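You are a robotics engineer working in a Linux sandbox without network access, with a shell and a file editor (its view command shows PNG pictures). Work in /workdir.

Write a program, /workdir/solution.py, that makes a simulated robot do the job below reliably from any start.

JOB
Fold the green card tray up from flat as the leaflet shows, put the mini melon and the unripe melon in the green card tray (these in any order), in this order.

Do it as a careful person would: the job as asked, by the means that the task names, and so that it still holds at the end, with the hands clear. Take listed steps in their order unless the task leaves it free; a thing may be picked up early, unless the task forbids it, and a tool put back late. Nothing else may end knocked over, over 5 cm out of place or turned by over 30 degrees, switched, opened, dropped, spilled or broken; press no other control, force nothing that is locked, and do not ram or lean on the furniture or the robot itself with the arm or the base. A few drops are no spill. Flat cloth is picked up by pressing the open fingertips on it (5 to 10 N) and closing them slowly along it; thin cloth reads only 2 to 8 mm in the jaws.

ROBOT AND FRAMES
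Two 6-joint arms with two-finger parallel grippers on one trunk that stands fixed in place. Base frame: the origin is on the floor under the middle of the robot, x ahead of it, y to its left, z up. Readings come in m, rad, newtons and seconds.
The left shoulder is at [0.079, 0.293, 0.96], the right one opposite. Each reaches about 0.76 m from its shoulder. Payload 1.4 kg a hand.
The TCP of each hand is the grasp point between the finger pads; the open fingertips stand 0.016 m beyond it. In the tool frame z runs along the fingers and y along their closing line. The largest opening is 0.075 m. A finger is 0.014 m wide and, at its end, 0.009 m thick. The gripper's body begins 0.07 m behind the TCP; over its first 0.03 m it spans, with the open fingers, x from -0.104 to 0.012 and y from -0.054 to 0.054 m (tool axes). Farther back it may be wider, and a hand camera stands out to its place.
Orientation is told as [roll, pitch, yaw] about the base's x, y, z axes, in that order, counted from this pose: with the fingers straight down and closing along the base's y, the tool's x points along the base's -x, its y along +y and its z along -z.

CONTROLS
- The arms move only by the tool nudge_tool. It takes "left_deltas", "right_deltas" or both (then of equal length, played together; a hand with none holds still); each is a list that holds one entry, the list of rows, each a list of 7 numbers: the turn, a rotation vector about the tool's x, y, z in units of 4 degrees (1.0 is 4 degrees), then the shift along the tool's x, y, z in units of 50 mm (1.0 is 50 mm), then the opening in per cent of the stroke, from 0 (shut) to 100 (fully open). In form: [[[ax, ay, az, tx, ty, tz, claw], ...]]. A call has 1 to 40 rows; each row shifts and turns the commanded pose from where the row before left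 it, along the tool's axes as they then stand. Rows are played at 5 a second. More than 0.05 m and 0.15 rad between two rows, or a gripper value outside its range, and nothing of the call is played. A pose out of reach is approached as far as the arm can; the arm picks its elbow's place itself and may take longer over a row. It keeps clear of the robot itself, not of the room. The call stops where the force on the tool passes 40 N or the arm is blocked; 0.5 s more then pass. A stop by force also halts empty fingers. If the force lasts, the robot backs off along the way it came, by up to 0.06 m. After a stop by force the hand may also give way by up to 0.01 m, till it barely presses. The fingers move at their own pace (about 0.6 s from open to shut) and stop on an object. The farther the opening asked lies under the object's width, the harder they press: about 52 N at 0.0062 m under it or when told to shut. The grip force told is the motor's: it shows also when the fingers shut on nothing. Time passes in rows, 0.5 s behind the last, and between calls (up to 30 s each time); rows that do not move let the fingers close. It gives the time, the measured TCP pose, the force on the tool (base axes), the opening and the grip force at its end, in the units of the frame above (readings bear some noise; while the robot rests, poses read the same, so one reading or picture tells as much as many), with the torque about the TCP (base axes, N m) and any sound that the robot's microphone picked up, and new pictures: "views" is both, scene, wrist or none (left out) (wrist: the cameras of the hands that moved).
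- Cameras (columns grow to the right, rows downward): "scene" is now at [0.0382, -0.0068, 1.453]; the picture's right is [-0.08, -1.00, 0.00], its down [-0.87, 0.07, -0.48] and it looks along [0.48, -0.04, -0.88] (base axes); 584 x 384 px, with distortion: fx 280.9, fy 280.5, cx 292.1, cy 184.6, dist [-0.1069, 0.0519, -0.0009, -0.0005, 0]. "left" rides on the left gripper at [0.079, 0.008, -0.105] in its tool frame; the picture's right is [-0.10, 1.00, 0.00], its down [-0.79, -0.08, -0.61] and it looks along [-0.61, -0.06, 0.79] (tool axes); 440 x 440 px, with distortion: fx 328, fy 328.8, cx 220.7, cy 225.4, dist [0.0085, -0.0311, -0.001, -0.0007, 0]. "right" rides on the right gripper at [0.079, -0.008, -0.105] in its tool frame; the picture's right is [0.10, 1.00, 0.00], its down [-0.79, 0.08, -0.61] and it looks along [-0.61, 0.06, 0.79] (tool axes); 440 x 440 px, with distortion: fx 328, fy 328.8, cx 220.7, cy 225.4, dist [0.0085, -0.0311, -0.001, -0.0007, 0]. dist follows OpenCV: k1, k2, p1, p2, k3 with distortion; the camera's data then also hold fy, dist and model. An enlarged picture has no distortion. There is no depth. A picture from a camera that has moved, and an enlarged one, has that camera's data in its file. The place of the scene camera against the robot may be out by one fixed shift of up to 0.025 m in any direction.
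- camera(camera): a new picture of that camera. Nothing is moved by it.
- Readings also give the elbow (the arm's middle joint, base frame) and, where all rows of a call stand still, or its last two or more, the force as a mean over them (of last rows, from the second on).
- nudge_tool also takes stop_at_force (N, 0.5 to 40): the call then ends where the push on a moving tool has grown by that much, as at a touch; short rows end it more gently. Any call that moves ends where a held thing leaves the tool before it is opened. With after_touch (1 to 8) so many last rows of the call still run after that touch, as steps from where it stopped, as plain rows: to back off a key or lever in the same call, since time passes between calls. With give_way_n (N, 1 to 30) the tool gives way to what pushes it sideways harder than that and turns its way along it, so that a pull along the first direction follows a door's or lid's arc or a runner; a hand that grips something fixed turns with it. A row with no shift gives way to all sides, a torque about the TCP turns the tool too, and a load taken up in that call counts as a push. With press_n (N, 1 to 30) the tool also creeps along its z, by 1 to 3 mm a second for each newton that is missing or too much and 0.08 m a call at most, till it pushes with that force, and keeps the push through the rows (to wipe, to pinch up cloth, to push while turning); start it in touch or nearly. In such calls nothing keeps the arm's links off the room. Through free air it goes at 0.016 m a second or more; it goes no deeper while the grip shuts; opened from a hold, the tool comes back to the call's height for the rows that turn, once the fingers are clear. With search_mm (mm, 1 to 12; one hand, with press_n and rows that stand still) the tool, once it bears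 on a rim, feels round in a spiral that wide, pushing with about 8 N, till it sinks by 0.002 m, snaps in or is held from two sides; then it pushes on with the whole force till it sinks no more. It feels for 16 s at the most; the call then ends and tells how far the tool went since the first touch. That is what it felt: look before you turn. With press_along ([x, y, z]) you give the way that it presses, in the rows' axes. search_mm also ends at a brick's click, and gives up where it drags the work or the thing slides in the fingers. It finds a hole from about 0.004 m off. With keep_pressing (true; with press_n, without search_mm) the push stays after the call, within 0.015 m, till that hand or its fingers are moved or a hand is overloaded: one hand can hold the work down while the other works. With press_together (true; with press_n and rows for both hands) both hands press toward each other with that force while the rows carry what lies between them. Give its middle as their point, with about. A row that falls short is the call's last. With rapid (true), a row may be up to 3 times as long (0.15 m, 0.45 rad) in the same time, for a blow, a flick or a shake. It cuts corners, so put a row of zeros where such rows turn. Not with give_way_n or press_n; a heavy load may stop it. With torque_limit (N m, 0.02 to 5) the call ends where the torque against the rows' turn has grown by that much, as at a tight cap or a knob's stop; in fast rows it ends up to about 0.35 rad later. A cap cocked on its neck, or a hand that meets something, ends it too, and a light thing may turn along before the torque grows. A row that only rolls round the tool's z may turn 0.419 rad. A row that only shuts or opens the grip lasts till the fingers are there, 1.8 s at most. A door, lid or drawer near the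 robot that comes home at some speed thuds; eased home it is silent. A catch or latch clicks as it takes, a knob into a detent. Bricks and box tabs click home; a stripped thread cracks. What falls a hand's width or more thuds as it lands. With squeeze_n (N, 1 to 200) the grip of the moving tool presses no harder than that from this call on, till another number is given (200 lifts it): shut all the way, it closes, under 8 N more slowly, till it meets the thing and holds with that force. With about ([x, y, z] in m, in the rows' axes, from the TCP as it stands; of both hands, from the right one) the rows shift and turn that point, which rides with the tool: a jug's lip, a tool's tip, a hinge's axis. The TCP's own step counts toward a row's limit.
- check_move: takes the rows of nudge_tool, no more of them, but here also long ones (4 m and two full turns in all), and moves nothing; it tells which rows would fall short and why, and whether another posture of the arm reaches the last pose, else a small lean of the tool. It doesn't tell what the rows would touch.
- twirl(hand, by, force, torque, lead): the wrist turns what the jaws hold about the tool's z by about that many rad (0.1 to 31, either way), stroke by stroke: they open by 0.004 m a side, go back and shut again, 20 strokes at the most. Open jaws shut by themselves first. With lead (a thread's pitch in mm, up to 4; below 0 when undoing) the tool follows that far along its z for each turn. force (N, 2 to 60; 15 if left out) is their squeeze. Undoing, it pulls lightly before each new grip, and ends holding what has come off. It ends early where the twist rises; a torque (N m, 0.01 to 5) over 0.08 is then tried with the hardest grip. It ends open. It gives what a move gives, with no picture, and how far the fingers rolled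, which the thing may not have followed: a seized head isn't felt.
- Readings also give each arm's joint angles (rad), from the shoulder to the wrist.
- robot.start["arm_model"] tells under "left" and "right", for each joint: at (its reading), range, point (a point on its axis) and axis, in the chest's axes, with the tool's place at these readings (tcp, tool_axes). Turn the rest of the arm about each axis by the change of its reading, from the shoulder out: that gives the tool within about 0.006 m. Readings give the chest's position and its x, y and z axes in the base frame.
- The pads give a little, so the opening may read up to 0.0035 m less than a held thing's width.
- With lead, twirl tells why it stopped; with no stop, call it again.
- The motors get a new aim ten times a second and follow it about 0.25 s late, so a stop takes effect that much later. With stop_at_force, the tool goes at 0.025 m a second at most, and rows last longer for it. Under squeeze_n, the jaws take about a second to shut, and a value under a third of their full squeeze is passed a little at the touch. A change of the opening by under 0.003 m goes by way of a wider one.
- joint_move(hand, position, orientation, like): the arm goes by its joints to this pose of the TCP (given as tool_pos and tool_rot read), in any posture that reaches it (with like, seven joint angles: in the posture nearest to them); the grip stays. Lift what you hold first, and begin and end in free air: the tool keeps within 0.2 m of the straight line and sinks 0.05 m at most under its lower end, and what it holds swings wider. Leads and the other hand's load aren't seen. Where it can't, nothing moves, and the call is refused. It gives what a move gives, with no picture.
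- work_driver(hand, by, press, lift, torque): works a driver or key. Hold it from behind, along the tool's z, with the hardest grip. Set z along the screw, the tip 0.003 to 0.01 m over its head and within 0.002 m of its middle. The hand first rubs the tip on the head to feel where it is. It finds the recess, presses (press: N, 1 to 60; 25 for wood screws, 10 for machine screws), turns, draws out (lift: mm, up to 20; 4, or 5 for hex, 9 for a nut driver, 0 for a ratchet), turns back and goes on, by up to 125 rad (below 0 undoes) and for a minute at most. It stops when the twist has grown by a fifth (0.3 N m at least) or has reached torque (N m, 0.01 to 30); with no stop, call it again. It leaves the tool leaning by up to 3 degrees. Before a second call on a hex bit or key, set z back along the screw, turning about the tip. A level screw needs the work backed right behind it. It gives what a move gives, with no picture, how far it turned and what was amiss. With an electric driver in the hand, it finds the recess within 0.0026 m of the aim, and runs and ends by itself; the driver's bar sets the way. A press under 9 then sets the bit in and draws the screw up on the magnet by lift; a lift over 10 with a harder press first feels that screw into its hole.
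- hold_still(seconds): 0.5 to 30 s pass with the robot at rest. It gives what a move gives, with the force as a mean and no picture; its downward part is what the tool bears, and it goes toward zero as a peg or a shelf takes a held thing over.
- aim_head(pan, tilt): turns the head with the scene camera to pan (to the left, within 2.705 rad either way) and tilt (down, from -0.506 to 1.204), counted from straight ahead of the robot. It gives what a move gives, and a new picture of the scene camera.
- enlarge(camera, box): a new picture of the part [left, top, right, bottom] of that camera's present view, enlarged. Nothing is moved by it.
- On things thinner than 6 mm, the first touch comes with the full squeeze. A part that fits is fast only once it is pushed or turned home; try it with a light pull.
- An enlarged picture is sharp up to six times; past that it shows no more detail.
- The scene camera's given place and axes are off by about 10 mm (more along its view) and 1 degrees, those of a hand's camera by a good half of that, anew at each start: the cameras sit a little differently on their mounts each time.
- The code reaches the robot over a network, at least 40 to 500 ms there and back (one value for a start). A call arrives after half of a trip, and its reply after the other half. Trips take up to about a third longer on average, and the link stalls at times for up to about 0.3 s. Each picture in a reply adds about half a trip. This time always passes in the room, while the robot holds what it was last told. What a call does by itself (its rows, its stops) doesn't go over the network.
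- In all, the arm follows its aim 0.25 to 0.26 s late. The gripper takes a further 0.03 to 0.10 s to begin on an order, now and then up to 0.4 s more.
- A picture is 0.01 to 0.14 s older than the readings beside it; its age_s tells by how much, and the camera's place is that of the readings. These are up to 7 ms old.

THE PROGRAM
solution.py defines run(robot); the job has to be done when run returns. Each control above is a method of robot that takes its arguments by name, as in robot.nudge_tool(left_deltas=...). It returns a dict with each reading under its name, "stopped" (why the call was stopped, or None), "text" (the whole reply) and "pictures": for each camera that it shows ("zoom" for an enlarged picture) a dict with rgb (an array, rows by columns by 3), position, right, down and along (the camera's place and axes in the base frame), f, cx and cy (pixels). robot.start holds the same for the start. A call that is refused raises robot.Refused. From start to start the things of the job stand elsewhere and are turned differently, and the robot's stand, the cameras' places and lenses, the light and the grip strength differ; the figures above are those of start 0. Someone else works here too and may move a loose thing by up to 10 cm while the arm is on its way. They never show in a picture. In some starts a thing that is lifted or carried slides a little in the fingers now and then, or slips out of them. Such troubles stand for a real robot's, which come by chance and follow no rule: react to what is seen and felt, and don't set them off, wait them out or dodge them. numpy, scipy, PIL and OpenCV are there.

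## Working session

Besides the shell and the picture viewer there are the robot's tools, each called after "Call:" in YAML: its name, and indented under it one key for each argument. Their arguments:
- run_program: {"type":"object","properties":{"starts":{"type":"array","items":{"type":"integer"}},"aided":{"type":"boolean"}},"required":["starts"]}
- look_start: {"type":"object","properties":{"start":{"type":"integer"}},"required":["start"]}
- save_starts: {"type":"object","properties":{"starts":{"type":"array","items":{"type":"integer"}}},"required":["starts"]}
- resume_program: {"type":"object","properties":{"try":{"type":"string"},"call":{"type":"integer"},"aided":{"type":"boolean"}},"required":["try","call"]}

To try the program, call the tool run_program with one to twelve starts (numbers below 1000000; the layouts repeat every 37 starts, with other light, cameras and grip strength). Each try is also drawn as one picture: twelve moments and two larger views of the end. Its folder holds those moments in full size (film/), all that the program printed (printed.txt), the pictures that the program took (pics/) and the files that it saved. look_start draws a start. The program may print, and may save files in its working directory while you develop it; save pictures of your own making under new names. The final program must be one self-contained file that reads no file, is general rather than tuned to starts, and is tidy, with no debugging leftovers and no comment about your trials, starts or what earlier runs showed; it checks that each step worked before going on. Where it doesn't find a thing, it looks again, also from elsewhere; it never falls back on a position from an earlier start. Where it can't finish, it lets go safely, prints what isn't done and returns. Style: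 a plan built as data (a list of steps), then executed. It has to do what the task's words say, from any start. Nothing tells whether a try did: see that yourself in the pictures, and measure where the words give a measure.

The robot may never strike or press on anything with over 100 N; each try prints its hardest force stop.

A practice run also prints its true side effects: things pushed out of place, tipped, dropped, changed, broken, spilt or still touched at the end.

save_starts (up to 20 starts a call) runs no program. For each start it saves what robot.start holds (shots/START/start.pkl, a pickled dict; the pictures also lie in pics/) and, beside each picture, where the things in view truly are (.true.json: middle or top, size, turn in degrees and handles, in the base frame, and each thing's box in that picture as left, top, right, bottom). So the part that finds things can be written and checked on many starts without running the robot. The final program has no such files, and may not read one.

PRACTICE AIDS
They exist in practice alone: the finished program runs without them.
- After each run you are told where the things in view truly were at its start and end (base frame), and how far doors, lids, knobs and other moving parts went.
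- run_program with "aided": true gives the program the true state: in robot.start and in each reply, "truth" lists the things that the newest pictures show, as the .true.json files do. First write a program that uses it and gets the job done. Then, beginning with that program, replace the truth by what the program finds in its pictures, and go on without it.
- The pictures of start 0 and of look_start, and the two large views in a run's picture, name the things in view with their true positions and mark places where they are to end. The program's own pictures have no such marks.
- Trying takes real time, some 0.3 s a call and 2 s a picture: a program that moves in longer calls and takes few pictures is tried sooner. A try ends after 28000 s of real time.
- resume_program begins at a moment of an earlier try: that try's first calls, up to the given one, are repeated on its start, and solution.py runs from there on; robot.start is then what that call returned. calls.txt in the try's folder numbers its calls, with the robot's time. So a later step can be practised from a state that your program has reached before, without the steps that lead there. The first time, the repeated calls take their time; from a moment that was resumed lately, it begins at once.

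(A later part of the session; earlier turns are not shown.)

```bash
cd /workdir; ls; wc -l src/*.py; cat mk.sh; cat dev.py
```

```text
__pycache__
all.py
body.py
cmap.py
col.py
crop.py
dev.py
e1.py
e2.py
e3.py
e4.py
e5.py
e6.py
e7.py
e8.py
e9.py
ed.py
errs.pkl
geo.py
leaf.pkl
lib0.py
mk.sh
mock.out
mock.py
mock_all.txt
mont.py
old
p.out
pics
runs
sh.py
shots
solution.py
src
start0
t.py
t1.py
t10.py
t11.py
t12.py
t13.py
t14.py
t15.py
t16.py
t17.py
t18.py
t19.py
t2.py
t20.py
t21.py
t22.py
t23.py
t24.py
t25.py
t26.py
t3.py
t4.py
t5.py
t6.py
t7.py
t8.py
t9.py
tab.py
top.py
tr.py
tr.sh
tr2.py
v
vlib.py
   227 src/a_arm.py
   110 src/b_tray.py
   101 src/c_rig.py
   470 src/d_plan.py
   500 src/e_see.py
   626 src/f_steps.py
   135 src/g_run.py
  2169 total
#!/bin/bash
cd /workdir; cat src/*.py "$@" > solution.py; python3 -m py_compile solution.py
import pickle, time
np.set_printoptions(precision=3, suppress=True, linewidth=170)
_print = print
def print(*a):
    if __name__ == 'mock': return _print(*a)
    with open('trace.txt', 'a') as f: _print(*a, file=f)
def truth_of(reply): return {t['name'].replace('green card tray ', ''): t for t in reply.get('truth', [])}
def tray_from_truth(T, old=None):
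    if 'green card tray' in T:
        t = T['green card tray']; y = np.radians(t['yaw'])
        if old is not None: y = old.yaw + (y - old.yaw + np.pi/2) % np.pi - np.pi/2
        else: y = y if np.sin(y) < 0 else y - np.pi
        tray = Tray(t['centre'][0], t['centre'][1], y)
    else: tray = Tray(old.x, old.y, old.yaw)
    if old is not None: tray.angles = dict(old.angles)
    tops = {}
    for n, t in T.items():
        if 'pivot' not in t: continue
        u, v, _ = tray.local(np.array(t['pivot'])); e, s, a = int(np.sign(u)), int(np.sign(v)), np.radians(t['now'])
        if 'ear' in n: tray.angles['ear', e, s] = a
        elif 'outer' in n: tray.angles['outer', e] = a
        elif 'top' in n or 'inner' in n: tops.setdefault(e, []).append(a)
        else: tray.angles['wall', s] = a
        if 'top' in n: TOPS[e] = f'(t{t["now"]:.0f})'
    for e, a in tops.items(): tray.angles['inner', e] = 2*np.mean(a)
    return tray
def leaflet_from_truth(t):
    y = np.radians(t['yaw']); back = heading(y + np.pi/2); c = np.array([*t['centre'][:2], TABLE])
    if back @ c < 0: back = -back
    return Leaflet(c - back*0.0965, back)
def fmt(tray):
    A = {k: int(round(np.degrees(a))) for k, a in tray.angles.items()}
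    return (f"({tray.x:.3f},{tray.y:.3f},{np.degrees(tray.yaw):.0f}) W{A['wall',-1]},{A['wall',1]} " +
            ' '.join(f"[{e:+d} E{A['ear',e,-1]},{A['ear',e,1]} O{A['outer',e]} I{A['inner',e]}{TOPS.get(e,'')}]" for e in SIDES if any(abs(a) > 1 for k, a in A.items() if k[0] != 'wall' and k[1] == e)))
TOPS = {}
CALLS = [0]; PICS = [0]; TRUE = {'tray': None, 'things': {}}; OVERRIDE = False
def keep(*item):
    if __name__ != 'mock':
        with open(f'log{CALLS[0]//250:02}.pkl', 'ab') as f: pickle.dump(item, f)
_call = Rig.call
def call(self, control, **k):
    CALLS[0] += 1
    t0 = self.reply['clock']; r = _call(self, control, **k)
    rows = max([len(v[0]) for n, v in k.items() if n.endswith('_deltas')], default=0)
    if rows and not r['stopped'] and r['clock'] - t0 < rows*.2 + .45: print(f"   SHORT call {CALLS[0]} {r['clock']-t0:.1f}s for {rows} rows")
    picture = None
    if control in ('camera', 'enlarge'):
        PICS[0] += 1; picture = dict(next(iter(r['pictures'].values())) if control == 'x' else r['pictures']['zoom' if control == 'enlarge' else k['camera']])
        picture['rgb'] = cv2.imencode('.png', picture['rgb'])[1].tobytes()
        if T := truth_of(r):
            TRUE['things'].update(T)
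            if TRUE['tray'] or 'green card tray' in T: TRUE['tray'] = tray_from_truth(T, TRUE['tray'])
    keep('call', CALLS[0], control, k, {n: v for n, v in r.items() if n not in ('pictures', 'arm_model', 'text') and (picture or n != 'truth')}, picture)
    if r['heard']: print('   HEARD', r['heard'])
    if r['stopped']: print(f'   STOP #{CALLS[0]}', r['stopped'][:90])
    return r
Rig.call = call
def off(a, b):
    d = np.degrees(a.numbers() - b.numbers()); names = ['W-', 'W+', 'E--', 'E-+', 'E+-', 'E++', 'O-', 'O+', 'I-', 'I+']
    return f"{a.distance_to(b)*1e3:.0f}mm " + ' '.join(f'{n}{x:+.0f}' for n, x in zip(names, d[3:]) if abs(x) > (8 if n[0] == 'I' else 3.5))
class DevEyes(Eyes):
    def scene(self, around=None):
        self.taken.append(Eyes.scene(self, around)); return self.taken[-1]
    def hand(self, arm):
        self.taken.append(Eyes.hand(self, arm)); return self.taken[-1]
    def calibrate(self, arms, hands):
        seen = Eyes.calibrate(self, arms, hands); true = TRUE['tray']
        if seen: print('survey', fmt(seen.tray), f'share {seen.share:.2f}', true and off(seen.tray, true), 'scene', (seen.views[0].error*1e3).round(), 'mounts', {a[0]: (m*1e3).round().tolist() for a, m in self.mounts.items()})
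        keep('calibrate', CALLS[0], self.scene_error)
        return seen
    def sight(self, tray, arms, creases, search):
        self.taken = []; first = CALLS[0] + 1; before = [self.hand_error(a) for a in arms]
        seen = Eyes.sight(self, tray, arms, creases, search); true = TRUE['tray']
        keep('sight', first, CALLS[0], tray.numbers(), arms, creases, search, self.scene_error, self.mounts, seen.tray.numbers(), [v.error for v in seen.views], seen.share, true and true.numbers())
        self.remark = f"s{seen.share:.2f}{'W' * (len(self.taken) > len(arms) + 1)} d{((seen.views[1].error[:3] - before[0])*1e3).round()}"
        if true: self.remark += ' off ' + off(seen.tray, true)
        return seen
class DevJob(Job):
    def __init__(self, robot):
        Job.__init__(self, robot); self.eyes = DevEyes(self.rig); self.eyes.taken = []
        keep('start', {**{k: v for k, v in robot.start.items() if k != 'pictures'}}, self.eyes.casts)
        if T := truth_of(robot.start): TRUE['things'].update(T); TRUE['tray'] = tray_from_truth(T) if 'green card tray' in T else None
    def survey(self):
        Job.survey(self); T = TRUE['things']
        print('leaflet', self.leaflet.foot[:2], round(np.degrees(np.arctan2(*self.leaflet.back[1::-1]))), 'leaflet' in T and (leaflet_from_truth(T['leaflet']).foot - self.leaflet.foot)[:2])
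    def note_melons(self, views):
        seen = Job.note_melons(self, views); T = TRUE['things']; keep('melons', CALLS[0], len(views), {n: (self.melons[n].centre, self.melons[n].yaw) for n in seen})
        print('   melons', *(f"{n[0]} {self.melons[n].centre}" + (f" off {((self.melons[n].centre - T[n]['centre'])*1e3).round()} {(np.degrees(self.melons[n].yaw) - T[n]['yaw'] + 90) % 180 - 90:.0f}" if n in T else '') for n in sorted(seen)))
        return seen
    def begin(self, step): print(f"== #{CALLS[0]} {self.rig.reply['clock']:.0f}s {step.name}")
    def look(self, arms, creases=(), search=False):
        try: return Job.look(self, arms, creases, search)
        finally: print(f"   {'SEE' if creases or search else 'aim'} {arms[0][0]}", fmt(self.tray) if creases or search else '', getattr(self.eyes, 'remark', ''))
    def drag(self, goal):
        print(f'== #{CALLS[0]} drag to', fmt(goal)[:19]); Job.drag(self, goal)
    def find_rest(self, guess):
        Job.find_rest(self, guess); r = self.rest; t = TRUE['things'].get('melon rest')
        print(f'   rest ({r.x:.3f},{r.y:.3f},{np.degrees(r.yaw) % 180:.0f})', t and f"true {t['centre'][:2]} {(t['yaw'] + 90) % 180:.0f}")
    def slide_rest(self, shift, name=None):
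        print(f'   slide {(shift[:2]*1e3).round()}'); Job.slide_rest(self, shift, name)
    def look_closely(self, name, *a):
        d = Job.look_closely(self, name, *a); T = TRUE['things']; m = self.melons[name]
        print('   close', (d*1e3).round(), name in T and f"off {((m.centre - T[name]['centre'])*1e3).round()} {(np.degrees(m.yaw) - T[name]['yaw'] + 90) % 180 - 90:.0f}")
        return d
    def note(self, tag, arm):
        rig, tray = self.rig, self.tray
        f = np.array(rig.reply[arm + '_wrist_force']); p = rig.pose(arm)
        s = f"   {tag} {arm[0]} {(tray.local(p.tip)*1e3).round()} F{np.array([f@tray.way(1,0), f@tray.way(0,1), f[2]]).round()} w{p.opening*1e3:.1f}"
        if TRUE['tray'] and __name__ != 'mock' and tag.split()[0] in ('pushed', 'pinched', 'lifted', 'pressed'): rig.call('camera', camera=arm); s += ' ' + (fmt(TRUE['tray']) if tag[:3] not in ('pin', 'pre') else ' '.join(f"O{TRUE['tray'].degrees('outer', e):.1f} I{TRUE['tray'].degrees('inner', e):.1f}{TOPS.get(e)}" for e in [int(np.sign(tray.local(p.tip)[0]))]))
        print(s)
    def get_set(self, step):
        p = Job.get_set(self, step); T = self.tray; R = p.R
        print(f"   hold {(T.local(self.rig.pose(self.holder).tip)[:2]*1e3).round()} posture {p.arm[0]} at {(T.local(p.path[0].point + p.shift)*1e3).round()} z({R[:,2]@T.way(1,0):.2f},{R[:,2]@T.way(0,1):.2f}) x{np.degrees(np.arctan2(R[:,0]@T.way(0,1),R[:,0]@T.way(1,0))):.0f}")
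        return p
    def plan_grasp(self, name, arms, like=None):
        p = Job.plan_grasp(self, name, arms, like); m = self.melons[name]
        if p: print(f"   grasp {p.arm[0]} short {p.path[-1].short*1e3:.0f} tilt {np.degrees(np.arccos(-p.R[2,2])):.0f} slope {np.degrees(np.arcsin(abs(p.R[2,1]))):.0f} skew {np.degrees(np.arcsin(abs(p.R[:,1]@heading(m.yaw)))):.0f}")
        return p
JOB = DevJob
```

```bash
cd /workdir; cat src/a_arm.py src/b_tray.py
```

```text
"""Folds a roll-end card tray up from its flat blank and puts two melons into it."""
from collections import Counter
from contextlib import suppress
from dataclasses import dataclass, field, replace
from functools import partial
from itertools import islice, product
from typing import Callable

import cv2
import numpy as np
from scipy.optimize import least_squares
from scipy.spatial.transform import Rotation

# ------------------------------------------------------------------ geometry
# Vectors lie along an array's last axis, so most functions here take one item or many.

UP = np.array([0.0, 0.0, 1.0])
TOOL_DOWN = np.diag([-1.0, 1.0, -1.0])
TABLE = 0.740


class StepFailed(Exception):
    """A step could not be carried out."""


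def each(values):
    """Numbers, made ready to scale as many vectors."""
    return np.asarray(values)[..., None]


def dot(a, b):
    return (a * b).sum(-1)


def length(v):
    return np.linalg.norm(v, axis=-1)


def unit(v):
    return v / each(length(v))


def turn(vector):
    """Rotation matrix of a rotation vector."""
    return cv2.Rodrigues(np.asarray(vector, float))[0]


def turn_vector(matrix):
    return Rotation.from_matrix(matrix).as_rotvec()


def heading(angle):
    return np.stack([np.cos(angle), np.sin(angle), np.zeros_like(angle)], -1)


def axes(z, x):
    """Tool axes with the fingers along z and the camera's side as near to x as can be."""
    z = unit(z)
    x = unit(x - z * each(dot(x, z)))
    return np.stack([x, np.cross(z, x), z], -1)


# ------------------------------------------------------------------ the arms

ARMS = ("left", "right")
OTHER = {"left": "right", "right": "left"}
MIRROR = {"left": -1, "right": 1}
ARM_BASE = {"left": np.array([0.06, 0.3, 0.96]), "right": np.array([0.06, -0.3, 0.96])}
SHOULDER, UPPER_ARM, FOREARM, WRIST, ELBOW_BEND = 0.02, 0.264, 0.2523, 0.0741, 0.24
WRIST_TO_TCP = np.array([0.0441, 0.0, 0.1662])
JOINT_LOW = np.array([-2.583, -1.536, ELBOW_BEND + 0.1, -1.536, 0.035, -2.01])
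JOINT_HIGH = np.array([3.019, 2.059, 3.054, 1.536, 3.107, 2.01])
JOINT_STIFFNESS = np.array([200.0, 200.0, 200.0, 20.0, 20.0, 20.0])
FINGERTIP = np.array([0.0, 0.0, 0.016])
FINGER_WIDTH, FINGER_THICKNESS, FULL_OPENING = 0.014, 0.009, 0.075


@dataclass
class Pose:
    """Place and axes of a hand's TCP, and the opening of its jaws."""
    p: np.ndarray
    R: np.ndarray
    opening: float = 0.0

    def shifted(self, by):
        return Pose(self.p + by, self.R, self.opening)

    def opened(self, opening):
        return Pose(self.p, self.R, opening)

    @property
    def tip(self):
        return self.p + self.R @ FINGERTIP


def joints_for(arm, pose):
    """The six joint angles that give a pose; not numbers where it is too far."""
    wrist = pose.p - pose.R @ WRIST_TO_TCP - ARM_BASE[arm]
    swing = np.arctan2(wrist[..., 1], wrist[..., 0])
    out, z = heading(swing), pose.R[..., 2]
    yaw = np.arcsin(np.clip(dot(z, heading(swing + np.pi / 2)), -1, 1))
    pitch = np.arctan2(dot(z, out), z[..., 2]) % (2 * np.pi)
    ahead = dot(wrist, out) - SHOULDER - WRIST * np.sin(pitch)
    above = wrist[..., 2] - WRIST * np.cos(pitch)
    cosine = (ahead ** 2 + above ** 2 - UPPER_ARM ** 2 - FOREARM ** 2) / (2 * UPPER_ARM * FOREARM)
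    elbow = np.arccos(np.where(np.abs(cosine) <= 1, cosine, np.nan))
    shoulder = np.arctan2(ahead, above) - np.arctan2(FOREARM * np.sin(elbow), UPPER_ARM + FOREARM * cosine)
    unrolled = out * each(np.cos(pitch)) - UP * each(np.sin(pitch))
    roll = np.arctan2(-dot(unrolled, pose.R[..., 1]), dot(unrolled, pose.R[..., 0]))
    m = MIRROR[arm]
    return np.stack([m * swing, shoulder, elbow + ELBOW_BEND, pitch - shoulder - elbow - ELBOW_BEND,
                     np.pi / 2 - m * yaw, m * roll], -1)


def joint_room(q):
    """How far the nearest joint is from the end of its range."""
    return np.nan_to_num(np.minimum(q - JOINT_LOW, JOINT_HIGH - q).min(-1), nan=-1.0)


def spare_reach(q):
    """About how much farther the arm could stretch."""
    return 0.0645 * ((q[..., 2] - ELBOW_BEND) ** 2 - (JOINT_LOW[2] - ELBOW_BEND) ** 2)


def chain(arm, q, opening=0.0):
    """The pose at these joint angles, with a point on each joint's axis and the axes."""
    m, q = MIRROR[arm], np.moveaxis(q, -1, 0)
    out, side = heading(m * q[0]), heading(m * q[0] + np.pi / 2)

    def link(angle):
        return out * each(np.sin(angle)) + UP * each(np.cos(angle))

    pitch, yaw, roll = q[1] + q[2] + q[3], each(m * (np.pi / 2 - q[4])), each(m * q[5])
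    shoulder = ARM_BASE[arm] + SHOULDER * out
    elbow = shoulder + UPPER_ARM * link(q[1])
    wrist = elbow + FOREARM * link(q[1] + q[2] - ELBOW_BEND)
    centre = wrist + WRIST * link(pitch)
    unrolled, z = link(pitch + np.pi / 2), link(pitch) * np.cos(yaw) + side * np.sin(yaw)
    R = axes(z, unrolled * np.cos(roll) + np.cross(z, unrolled) * np.sin(roll))
    return (Pose(centre + R @ WRIST_TO_TCP, R, opening),
            np.stack([shoulder - SHOULDER * out, shoulder, elbow, wrist, centre, centre]),
            np.stack([m * np.cross(out, side), side, side, side, m * unrolled, m * z]))


def pushing_joints(arm, pose, force):
    """The aim under which the soft joints hold this pose and push with the fingertips."""
    q = joints_for(arm, pose)
    _, points, directions = chain(arm, q)
    return q + np.moveaxis(dot(directions, np.cross(pose.tip - points, force)), 0, -1) / JOINT_STIFFNESS


def pushing(arm, pose, force):
    q = pushing_joints(arm, pose, force)
    return pose if np.isnan(q).any() else chain(arm, q, pose.opening)[0]


def raised(arm, q, height):
    """Joint angles on the way up till the fingertips are this high: straight up, else by the shoulder alone."""
    way, pose = [q], chain(arm, q)[0]
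    while pose.tip[2] < height and len(way) < 12:
        q = joints_for(arm, pose.shifted(UP * 0.025))
        way.append(q if joint_room(q) > 0.05 else way[-1] - [0, 0.05, 0, 0, 0, 0])
        pose = chain(arm, way[-1])[0]
    return way


def joint_way(corners):
    """Joint angles in small steps along straight lines between the corners."""
    way = [corners[0]]
    for a, b in zip(corners, corners[1:]):
        count = int(np.ceil(np.abs((b - a) / [0.08, 0.08, 0.1, 0.12, 0.12, 0.13]).max()))
        way += [a + (b - a) * (k + 1) / count for k in range(count)]
    return np.array(way)


def ball_row(start, end, radius, count):
    centres = np.linspace(start, end, count, axis=-2)
    return np.concatenate([centres, np.full_like(centres[..., :1], radius)], -1)


FINGER_BALLS = np.vstack([ball_row((0, 0.0045, 0.010), (0, 0.0045, -0.012), 0.007, 3),
                          ball_row((-0.008, 0.0085, -0.025), (-0.008, 0.0135, -0.06), 0.014, 3),
                          ball_row((-0.02, 0.0075, -0.018), (-0.09, 0.0135, -0.06), 0.012, 5)])
HAND_BALLS = np.vstack([FINGER_BALLS, FINGER_BALLS * [1, -1, 1, 1],
                        *(ball_row((-0.089, y, -0.085), (-0.003, y, -0.085), 0.017, 5) for y in (-0.039, 0, 0.039)),
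                        ball_row((0.02, 0, -0.1), (0.06, 0, -0.105), 0.008, 4), [[0.083, 0, -0.11, 0.02]],
                        ball_row((-0.044, 0, -0.11), (-0.044, 0, -0.166), 0.036, 3)])
FINGERS_END, HAND_END = 2 * len(FINGER_BALLS), len(HAND_BALLS)
BALL_SIDES = np.sign(HAND_BALLS[:, 1]) * (np.arange(HAND_END) < FINGERS_END)


def arm_balls(arm, q, opening):
    """Balls (x, y, z, radius) that fill the arm: first the fingers, then the hand's body and the links."""
    pose, (_, shoulder, elbow, wrist, centre, _), directions = chain(arm, q)
    local = HAND_BALLS[:, :3] + each(each(opening) * BALL_SIDES) * [0, 0.5, 0]
    hand = pose.p[..., None, :] + local @ np.swapaxes(pose.R, -1, -2)
    along = unit(wrist - elbow)
    knee = elbow + 0.06 * (along * np.sin(ELBOW_BEND) + np.cross(along, directions[1]) * np.cos(ELBOW_BEND))
    return np.concatenate([np.concatenate([hand, np.ones_like(hand[..., :1]) * HAND_BALLS[:, 3:]], -1),
                           ball_row(centre, centre - 0.072 * MIRROR[arm] * directions[4], 0.036, 3),
                           ball_row(centre, wrist, 0.04, 3), ball_row(wrist, knee, 0.04, 8),
                           ball_row(knee, elbow, 0.051, 2), ball_row(elbow, shoulder, 0.04, 7)], -2)


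def ball_gaps(a, b):
    """The gap of each ball in a to each in b."""
    square = each(dot(a[..., :3], a[..., :3])) + dot(b[:, :3], b[:, :3]) - 2 * a[..., :3] @ b[:, :3].T
    return np.sqrt(np.maximum(square, 0)) - a[..., 3:] - b[:, 3]


def gap_between(a, b):
    """The least gap of each set of balls in a to the set b."""
    return ball_gaps(a, b).min((-2, -1))


def overhang(R, lead):
    """The angle by which the leading side of the shut fingers hangs over; a card's edge sticks under it."""
    edges = R @ np.array([(x, y, -1) for x in (0, -1) for y in (-0.27, 0.27)]).T
    return np.arctan2(lead @ edges, UP @ edges).max(-1)


def touching(point, R, lead, thickness):
    """The pose in which a fingertip this thick reaches down to a point's height and, along lead, just up to it."""
    below, ahead = (each(np.abs(way @ R[..., :2]) @ [FINGER_WIDTH / 2, thickness / 2]) for way in (UP, lead))
    return Pose(point - R @ FINGERTIP + UP * below - lead * ahead, R, np.zeros(R.shape[:-2]))


# ------------------------------------------------------------------ the tray
# Tray axes: u along its length, v across, h up. A side is -1 or +1 along u (an end) or v (a long wall).

CARD = 0.003
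SIDES = (-1, 1)
HALF_LENGTH, HALF_WIDTH, EAR_HINGE = 0.1233, 0.069, 0.120
WALL, OUTER, STRIP, INNER = 0.0634, 0.063, 0.0068, 0.0595
EAR_OUTLINE = np.array([(0, 0.0025), (0.062, 0.0025), (0.062, 0.047), (0.039, 0.059), (0, 0.0617)])
KEPT_SHARE = 0.6  # of the angle to which a crease is held for a while
CREASES = ([("wall", s) for s in SIDES] + [("ear", e, s) for e in SIDES for s in SIDES]
           + [(name, e) for name in ("outer", "inner") for e in SIDES])


def rectangle(depth, half_width):
    return np.array([(0, -half_width), (depth, -half_width), (depth, half_width), (0, half_width)])


@dataclass
class Place:
    """Where a thing lies on the table, and the direction of its length."""
    x: float
    y: float
    yaw: float

    def way(self, u, v, h=0.0):
        c, s = np.cos(self.yaw), np.sin(self.yaw)
        return np.array([c * u - s * v, s * u + c * v, h])

    def at(self, u, v, h=0.0):
        return self.way(u, v, h) + [self.x, self.y, TABLE]

    def local(self, points):
        return (points - self.at(0, 0)) @ turn(UP * self.yaw)

    def shifted(self, by, spin=0.0):
        return replace(self, x=self.x + by[0], y=self.y + by[1], yaw=self.yaw + spin)

    def toward(self, goal, share):
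        return self.shifted(share * (goal.at(0, 0) - self.at(0, 0)), share * (goal.yaw - self.yaw))

    def distance_to(self, other):
        """About how far its corners lie from the other's."""
        return np.hypot(self.x - other.x, self.y - other.y) + 0.12 * abs(self.yaw - other.yaw)


@dataclass
class Tray(Place):
    """The tray, with the angle of each crease; "inner" is the sum of an end wall's two top creases."""
    angles: dict = field(default_factory=lambda: dict.fromkeys(CREASES, 0.0))

    @classmethod
    def of(cls, numbers):
        return cls(*numbers[:3], dict(zip(CREASES, numbers[3:])))

    def numbers(self):
        return np.array([self.x, self.y, self.yaw, *(self.angles[crease] for crease in CREASES)])

    def folded(self, changes):
        return replace(self, angles={**self.angles, **changes})

    def degrees(self, *crease):
        return np.degrees(self.angles[crease])

    def closed(self, end):
        return self.degrees("outer", end) > 78 and self.degrees("inner", end) > 160

    def loose_creases(self):
        """The creases that have been bent and that no closed end locks."""
        open_ends = [end for end in SIDES if not self.closed(end)]
        creases = [("wall", side) for side in SIDES if len(open_ends) == 2] + [("ear", end, side) for end in open_ends for side in SIDES]
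        flaps = [(name, end) for end in open_ends for name in ("outer", "inner") if self.degrees("outer", end) > 12]
        return [crease for crease in creases if abs(self.degrees(*crease)) > 8] + flaps

    def panels(self):
        """For each panel: a point on its hinge, the way away from the hinge, the way along it, and its outline."""
        found = {"floor": (self.at(-HALF_LENGTH, 0, CARD / 2), self.way(1, 0), self.way(0, 1),
                           rectangle(2 * HALF_LENGTH, HALF_WIDTH))}
        for s in SIDES:
            angle = self.angles["wall", s]
            rising, inward = self.way(0, s * np.cos(angle), np.sin(angle)), self.way(0, -s * np.sin(angle), np.cos(angle))
            hinge = self.at(0, s * HALF_WIDTH, CARD / 2)
            found["wall", s] = hinge, rising, self.way(1, 0), rectangle(WALL, EAR_HINGE)
            for e in SIDES:
                angle = self.angles["ear", e, s]
                found["ear", e, s] = (hinge + self.way(e * EAR_HINGE, 0),
                                      self.way(e, 0) * np.cos(angle) + inward * np.sin(angle), rising, EAR_OUTLINE)
        for e in SIDES:
            hinge, angle = self.at(e * HALF_LENGTH, 0, CARD / 2), self.angles["outer", e]
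            for name, depth, half in (("outer", OUTER, 0.0705), ("strip", STRIP, 0.0645), ("inner", INNER, 0.0645)):
                rising = self.way(e * np.cos(angle), 0, np.sin(angle))
                found[name, e] = hinge, rising, self.way(0, 1), rectangle(depth, half)
                hinge, angle = hinge + depth * rising, angle + self.angles["inner", e] / 2
        return found

    def corners(self):
        return np.vstack([hinge + outline @ [rising, along] for hinge, rising, along, outline in self.panels().values()])

    def room_for(self, balls, ignoring=()):
        """Each ball's gap to the nearest panel that is not ignored."""
        gaps = []
        for name, (hinge, rising, along, outline) in self.panels().items():
            if name not in ignoring:
                local = (balls[..., :3] - hinge) @ np.column_stack([rising, along, np.cross(rising, along)])
                gaps.append(length(local - np.clip(local, [*outline.min(0), 0], [*outline.max(0), 0])))
        return np.min(gaps, 0) - balls[..., 3] - CARD / 2


PLACE_FOR_WALLS, PLACE_FOR_ENDS = Tray(0.41, 0.08, np.radians(-55)), Tray(0.42, 0.03, np.radians(-80))  # where the arms work best
```

```bash
cd /workdir; cat src/c_rig.py
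```

```text
# ------------------------------------------------------------------ the robot

ROW_SHIFT, ROW_TURN, ROWS_A_CALL = 0.045, 0.135, 40


def numbers(values):
    return [float(value) for value in values]


class Rig:
    """The robot, its newest readings, and the pose that each hand was last told."""

    def __init__(self, robot):
        self.robot, self.reply, self.clicks = robot, robot.start, 0
        self.told = {arm: self.pose(arm) for arm in ARMS}
        self.unsure = set(ARMS)

    def pose(self, arm):
        R = Rotation.from_euler("xyz", self.reply[arm + "_tool_rot"]).as_matrix() @ TOOL_DOWN
        return Pose(np.array(self.reply[arm + "_tool_pos"]), R, self.reply[arm + "_gripper_width"])

    def joints(self, arm):
        return np.delete(self.reply[arm + "_joint angles"], 2)

    def load(self, arm):
        """The upward force on a hand."""
        return self.reply[arm + "_wrist_force"][2]

    def balls(self, arm):
        return arm_balls(arm, self.joints(arm), self.pose(arm).opening)

    def all_balls(self):
        return np.vstack([self.balls(arm) for arm in ARMS])

    def call(self, control, **arguments):
        try:
            self.reply = {**self.reply, "stopped": None, "heard": "", **getattr(self.robot, control)(**arguments)}
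        except self.robot.Refused as refusal:
            raise StepFailed(f"{control} was refused: {refusal}") from None
        self.clicks += str(self.reply["heard"]).count("click")
        return self.reply

    def play(self, arm, goals, step=ROW_SHIFT, **options):
        """Takes a hand through the poses in straight lines, and tells whether it was stopped."""
        poses = [self.told[arm]]
        for goal in goals:
            start = poses[-1]
            shift, spin = goal.p - start.p, turn_vector(start.R.T @ goal.R)
            count = int(np.ceil(max(np.linalg.norm(shift) / step, np.linalg.norm(spin) / ROW_TURN, 1)))
            poses += [Pose(start.p + t * shift, start.R @ turn(t * spin), start.opening + t * (goal.opening - start.opening))
                      for t in np.arange(1, count + 1) / count]
        rows = [numbers([*turn_vector(a.R.T @ b.R) / np.radians(4), *a.R.T @ (b.p - a.p) / 0.05,
                         np.clip(100 * b.opening / FULL_OPENING, 0, 100)]) for a, b in zip(poses, poses[1:])]
        for first in range(0, len(rows), ROWS_A_CALL):
            if self.call("nudge_tool", **{arm + "_deltas": [rows[first:first + ROWS_A_CALL]]}, **options)["stopped"]:
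                self.told[arm] = self.pose(arm).opened(poses[min(first + ROWS_A_CALL, len(rows))].opening)
                self.unsure.update(ARMS)
                return True
        self.told[arm] = poses[-1]
        return False

    def move(self, arm, goals, step=ROW_SHIFT, **options):
        """The same, for a way on which nothing should stop the hand."""
        if self.play(arm, goals, step, **options):
            raise StepFailed(f"the {arm} hand was stopped: {self.reply['stopped']}")

    def astray(self, arm):
        """Whether a hand in free air is off its aim, as after rows that the robot left out."""
        pose, told = self.pose(arm), self.told[arm]
        return length(pose.p - told.p) > 0.008 or length(turn_vector(pose.R.T @ told.R)) > 0.05

    def resettle(self, arm):
        """After a stop or a press the robot's own aim for the hand is not known; this sets it anew, in free air."""
        if arm in self.unsure or self.astray(arm):
            self.told[arm] = pose = self.pose(arm).opened(self.told[arm].opening)
            with suppress(StepFailed):
                self.call("joint_move", hand=arm, position=numbers(pose.p), like=self.reply[arm + "_joint angles"],
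                          orientation=numbers(Rotation.from_matrix(pose.R @ TOOL_DOWN).as_euler("xyz")))
                self.unsure.discard(arm)

    def touch_down(self, arm, pose, above):
        """Lowers a hand toward a pose and on, till it bears on something; gives the height of the touch, if any."""
        self.move(arm, [pose.shifted(UP * above)], step=0.01)
        free = min(self.load(arm), 2.5)
        for depth in np.arange(0.008 - above, 0.016, 0.005):
            self.move(arm, [pose.shifted(-UP * depth)], step=0.005)
            if self.load(arm) > free + 4:
                return self.pose(arm).p[2] + 0.25 * (self.pose(arm).p[2] - self.told[arm].p[2] - 0.0015)
        return None

    def bear_down(self, arm, force):
        """A hand that touches presses straight down, by stages so as not to overshoot, and keeps on till it is moved."""
        for stage in (*np.arange(max(self.load(arm), 0) + 9, force - 3, 8), force):
            self.play(arm, [self.told[arm]] * 5, press_n=float(stage), keep_pressing=True, press_along=numbers(-self.told[arm].R[2]))
            self.told[arm] = self.pose(arm).opened(self.told[arm].opening)
        self.unsure.add(arm)

    def wait(self, seconds):
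        self.call("hold_still", seconds=seconds)
```

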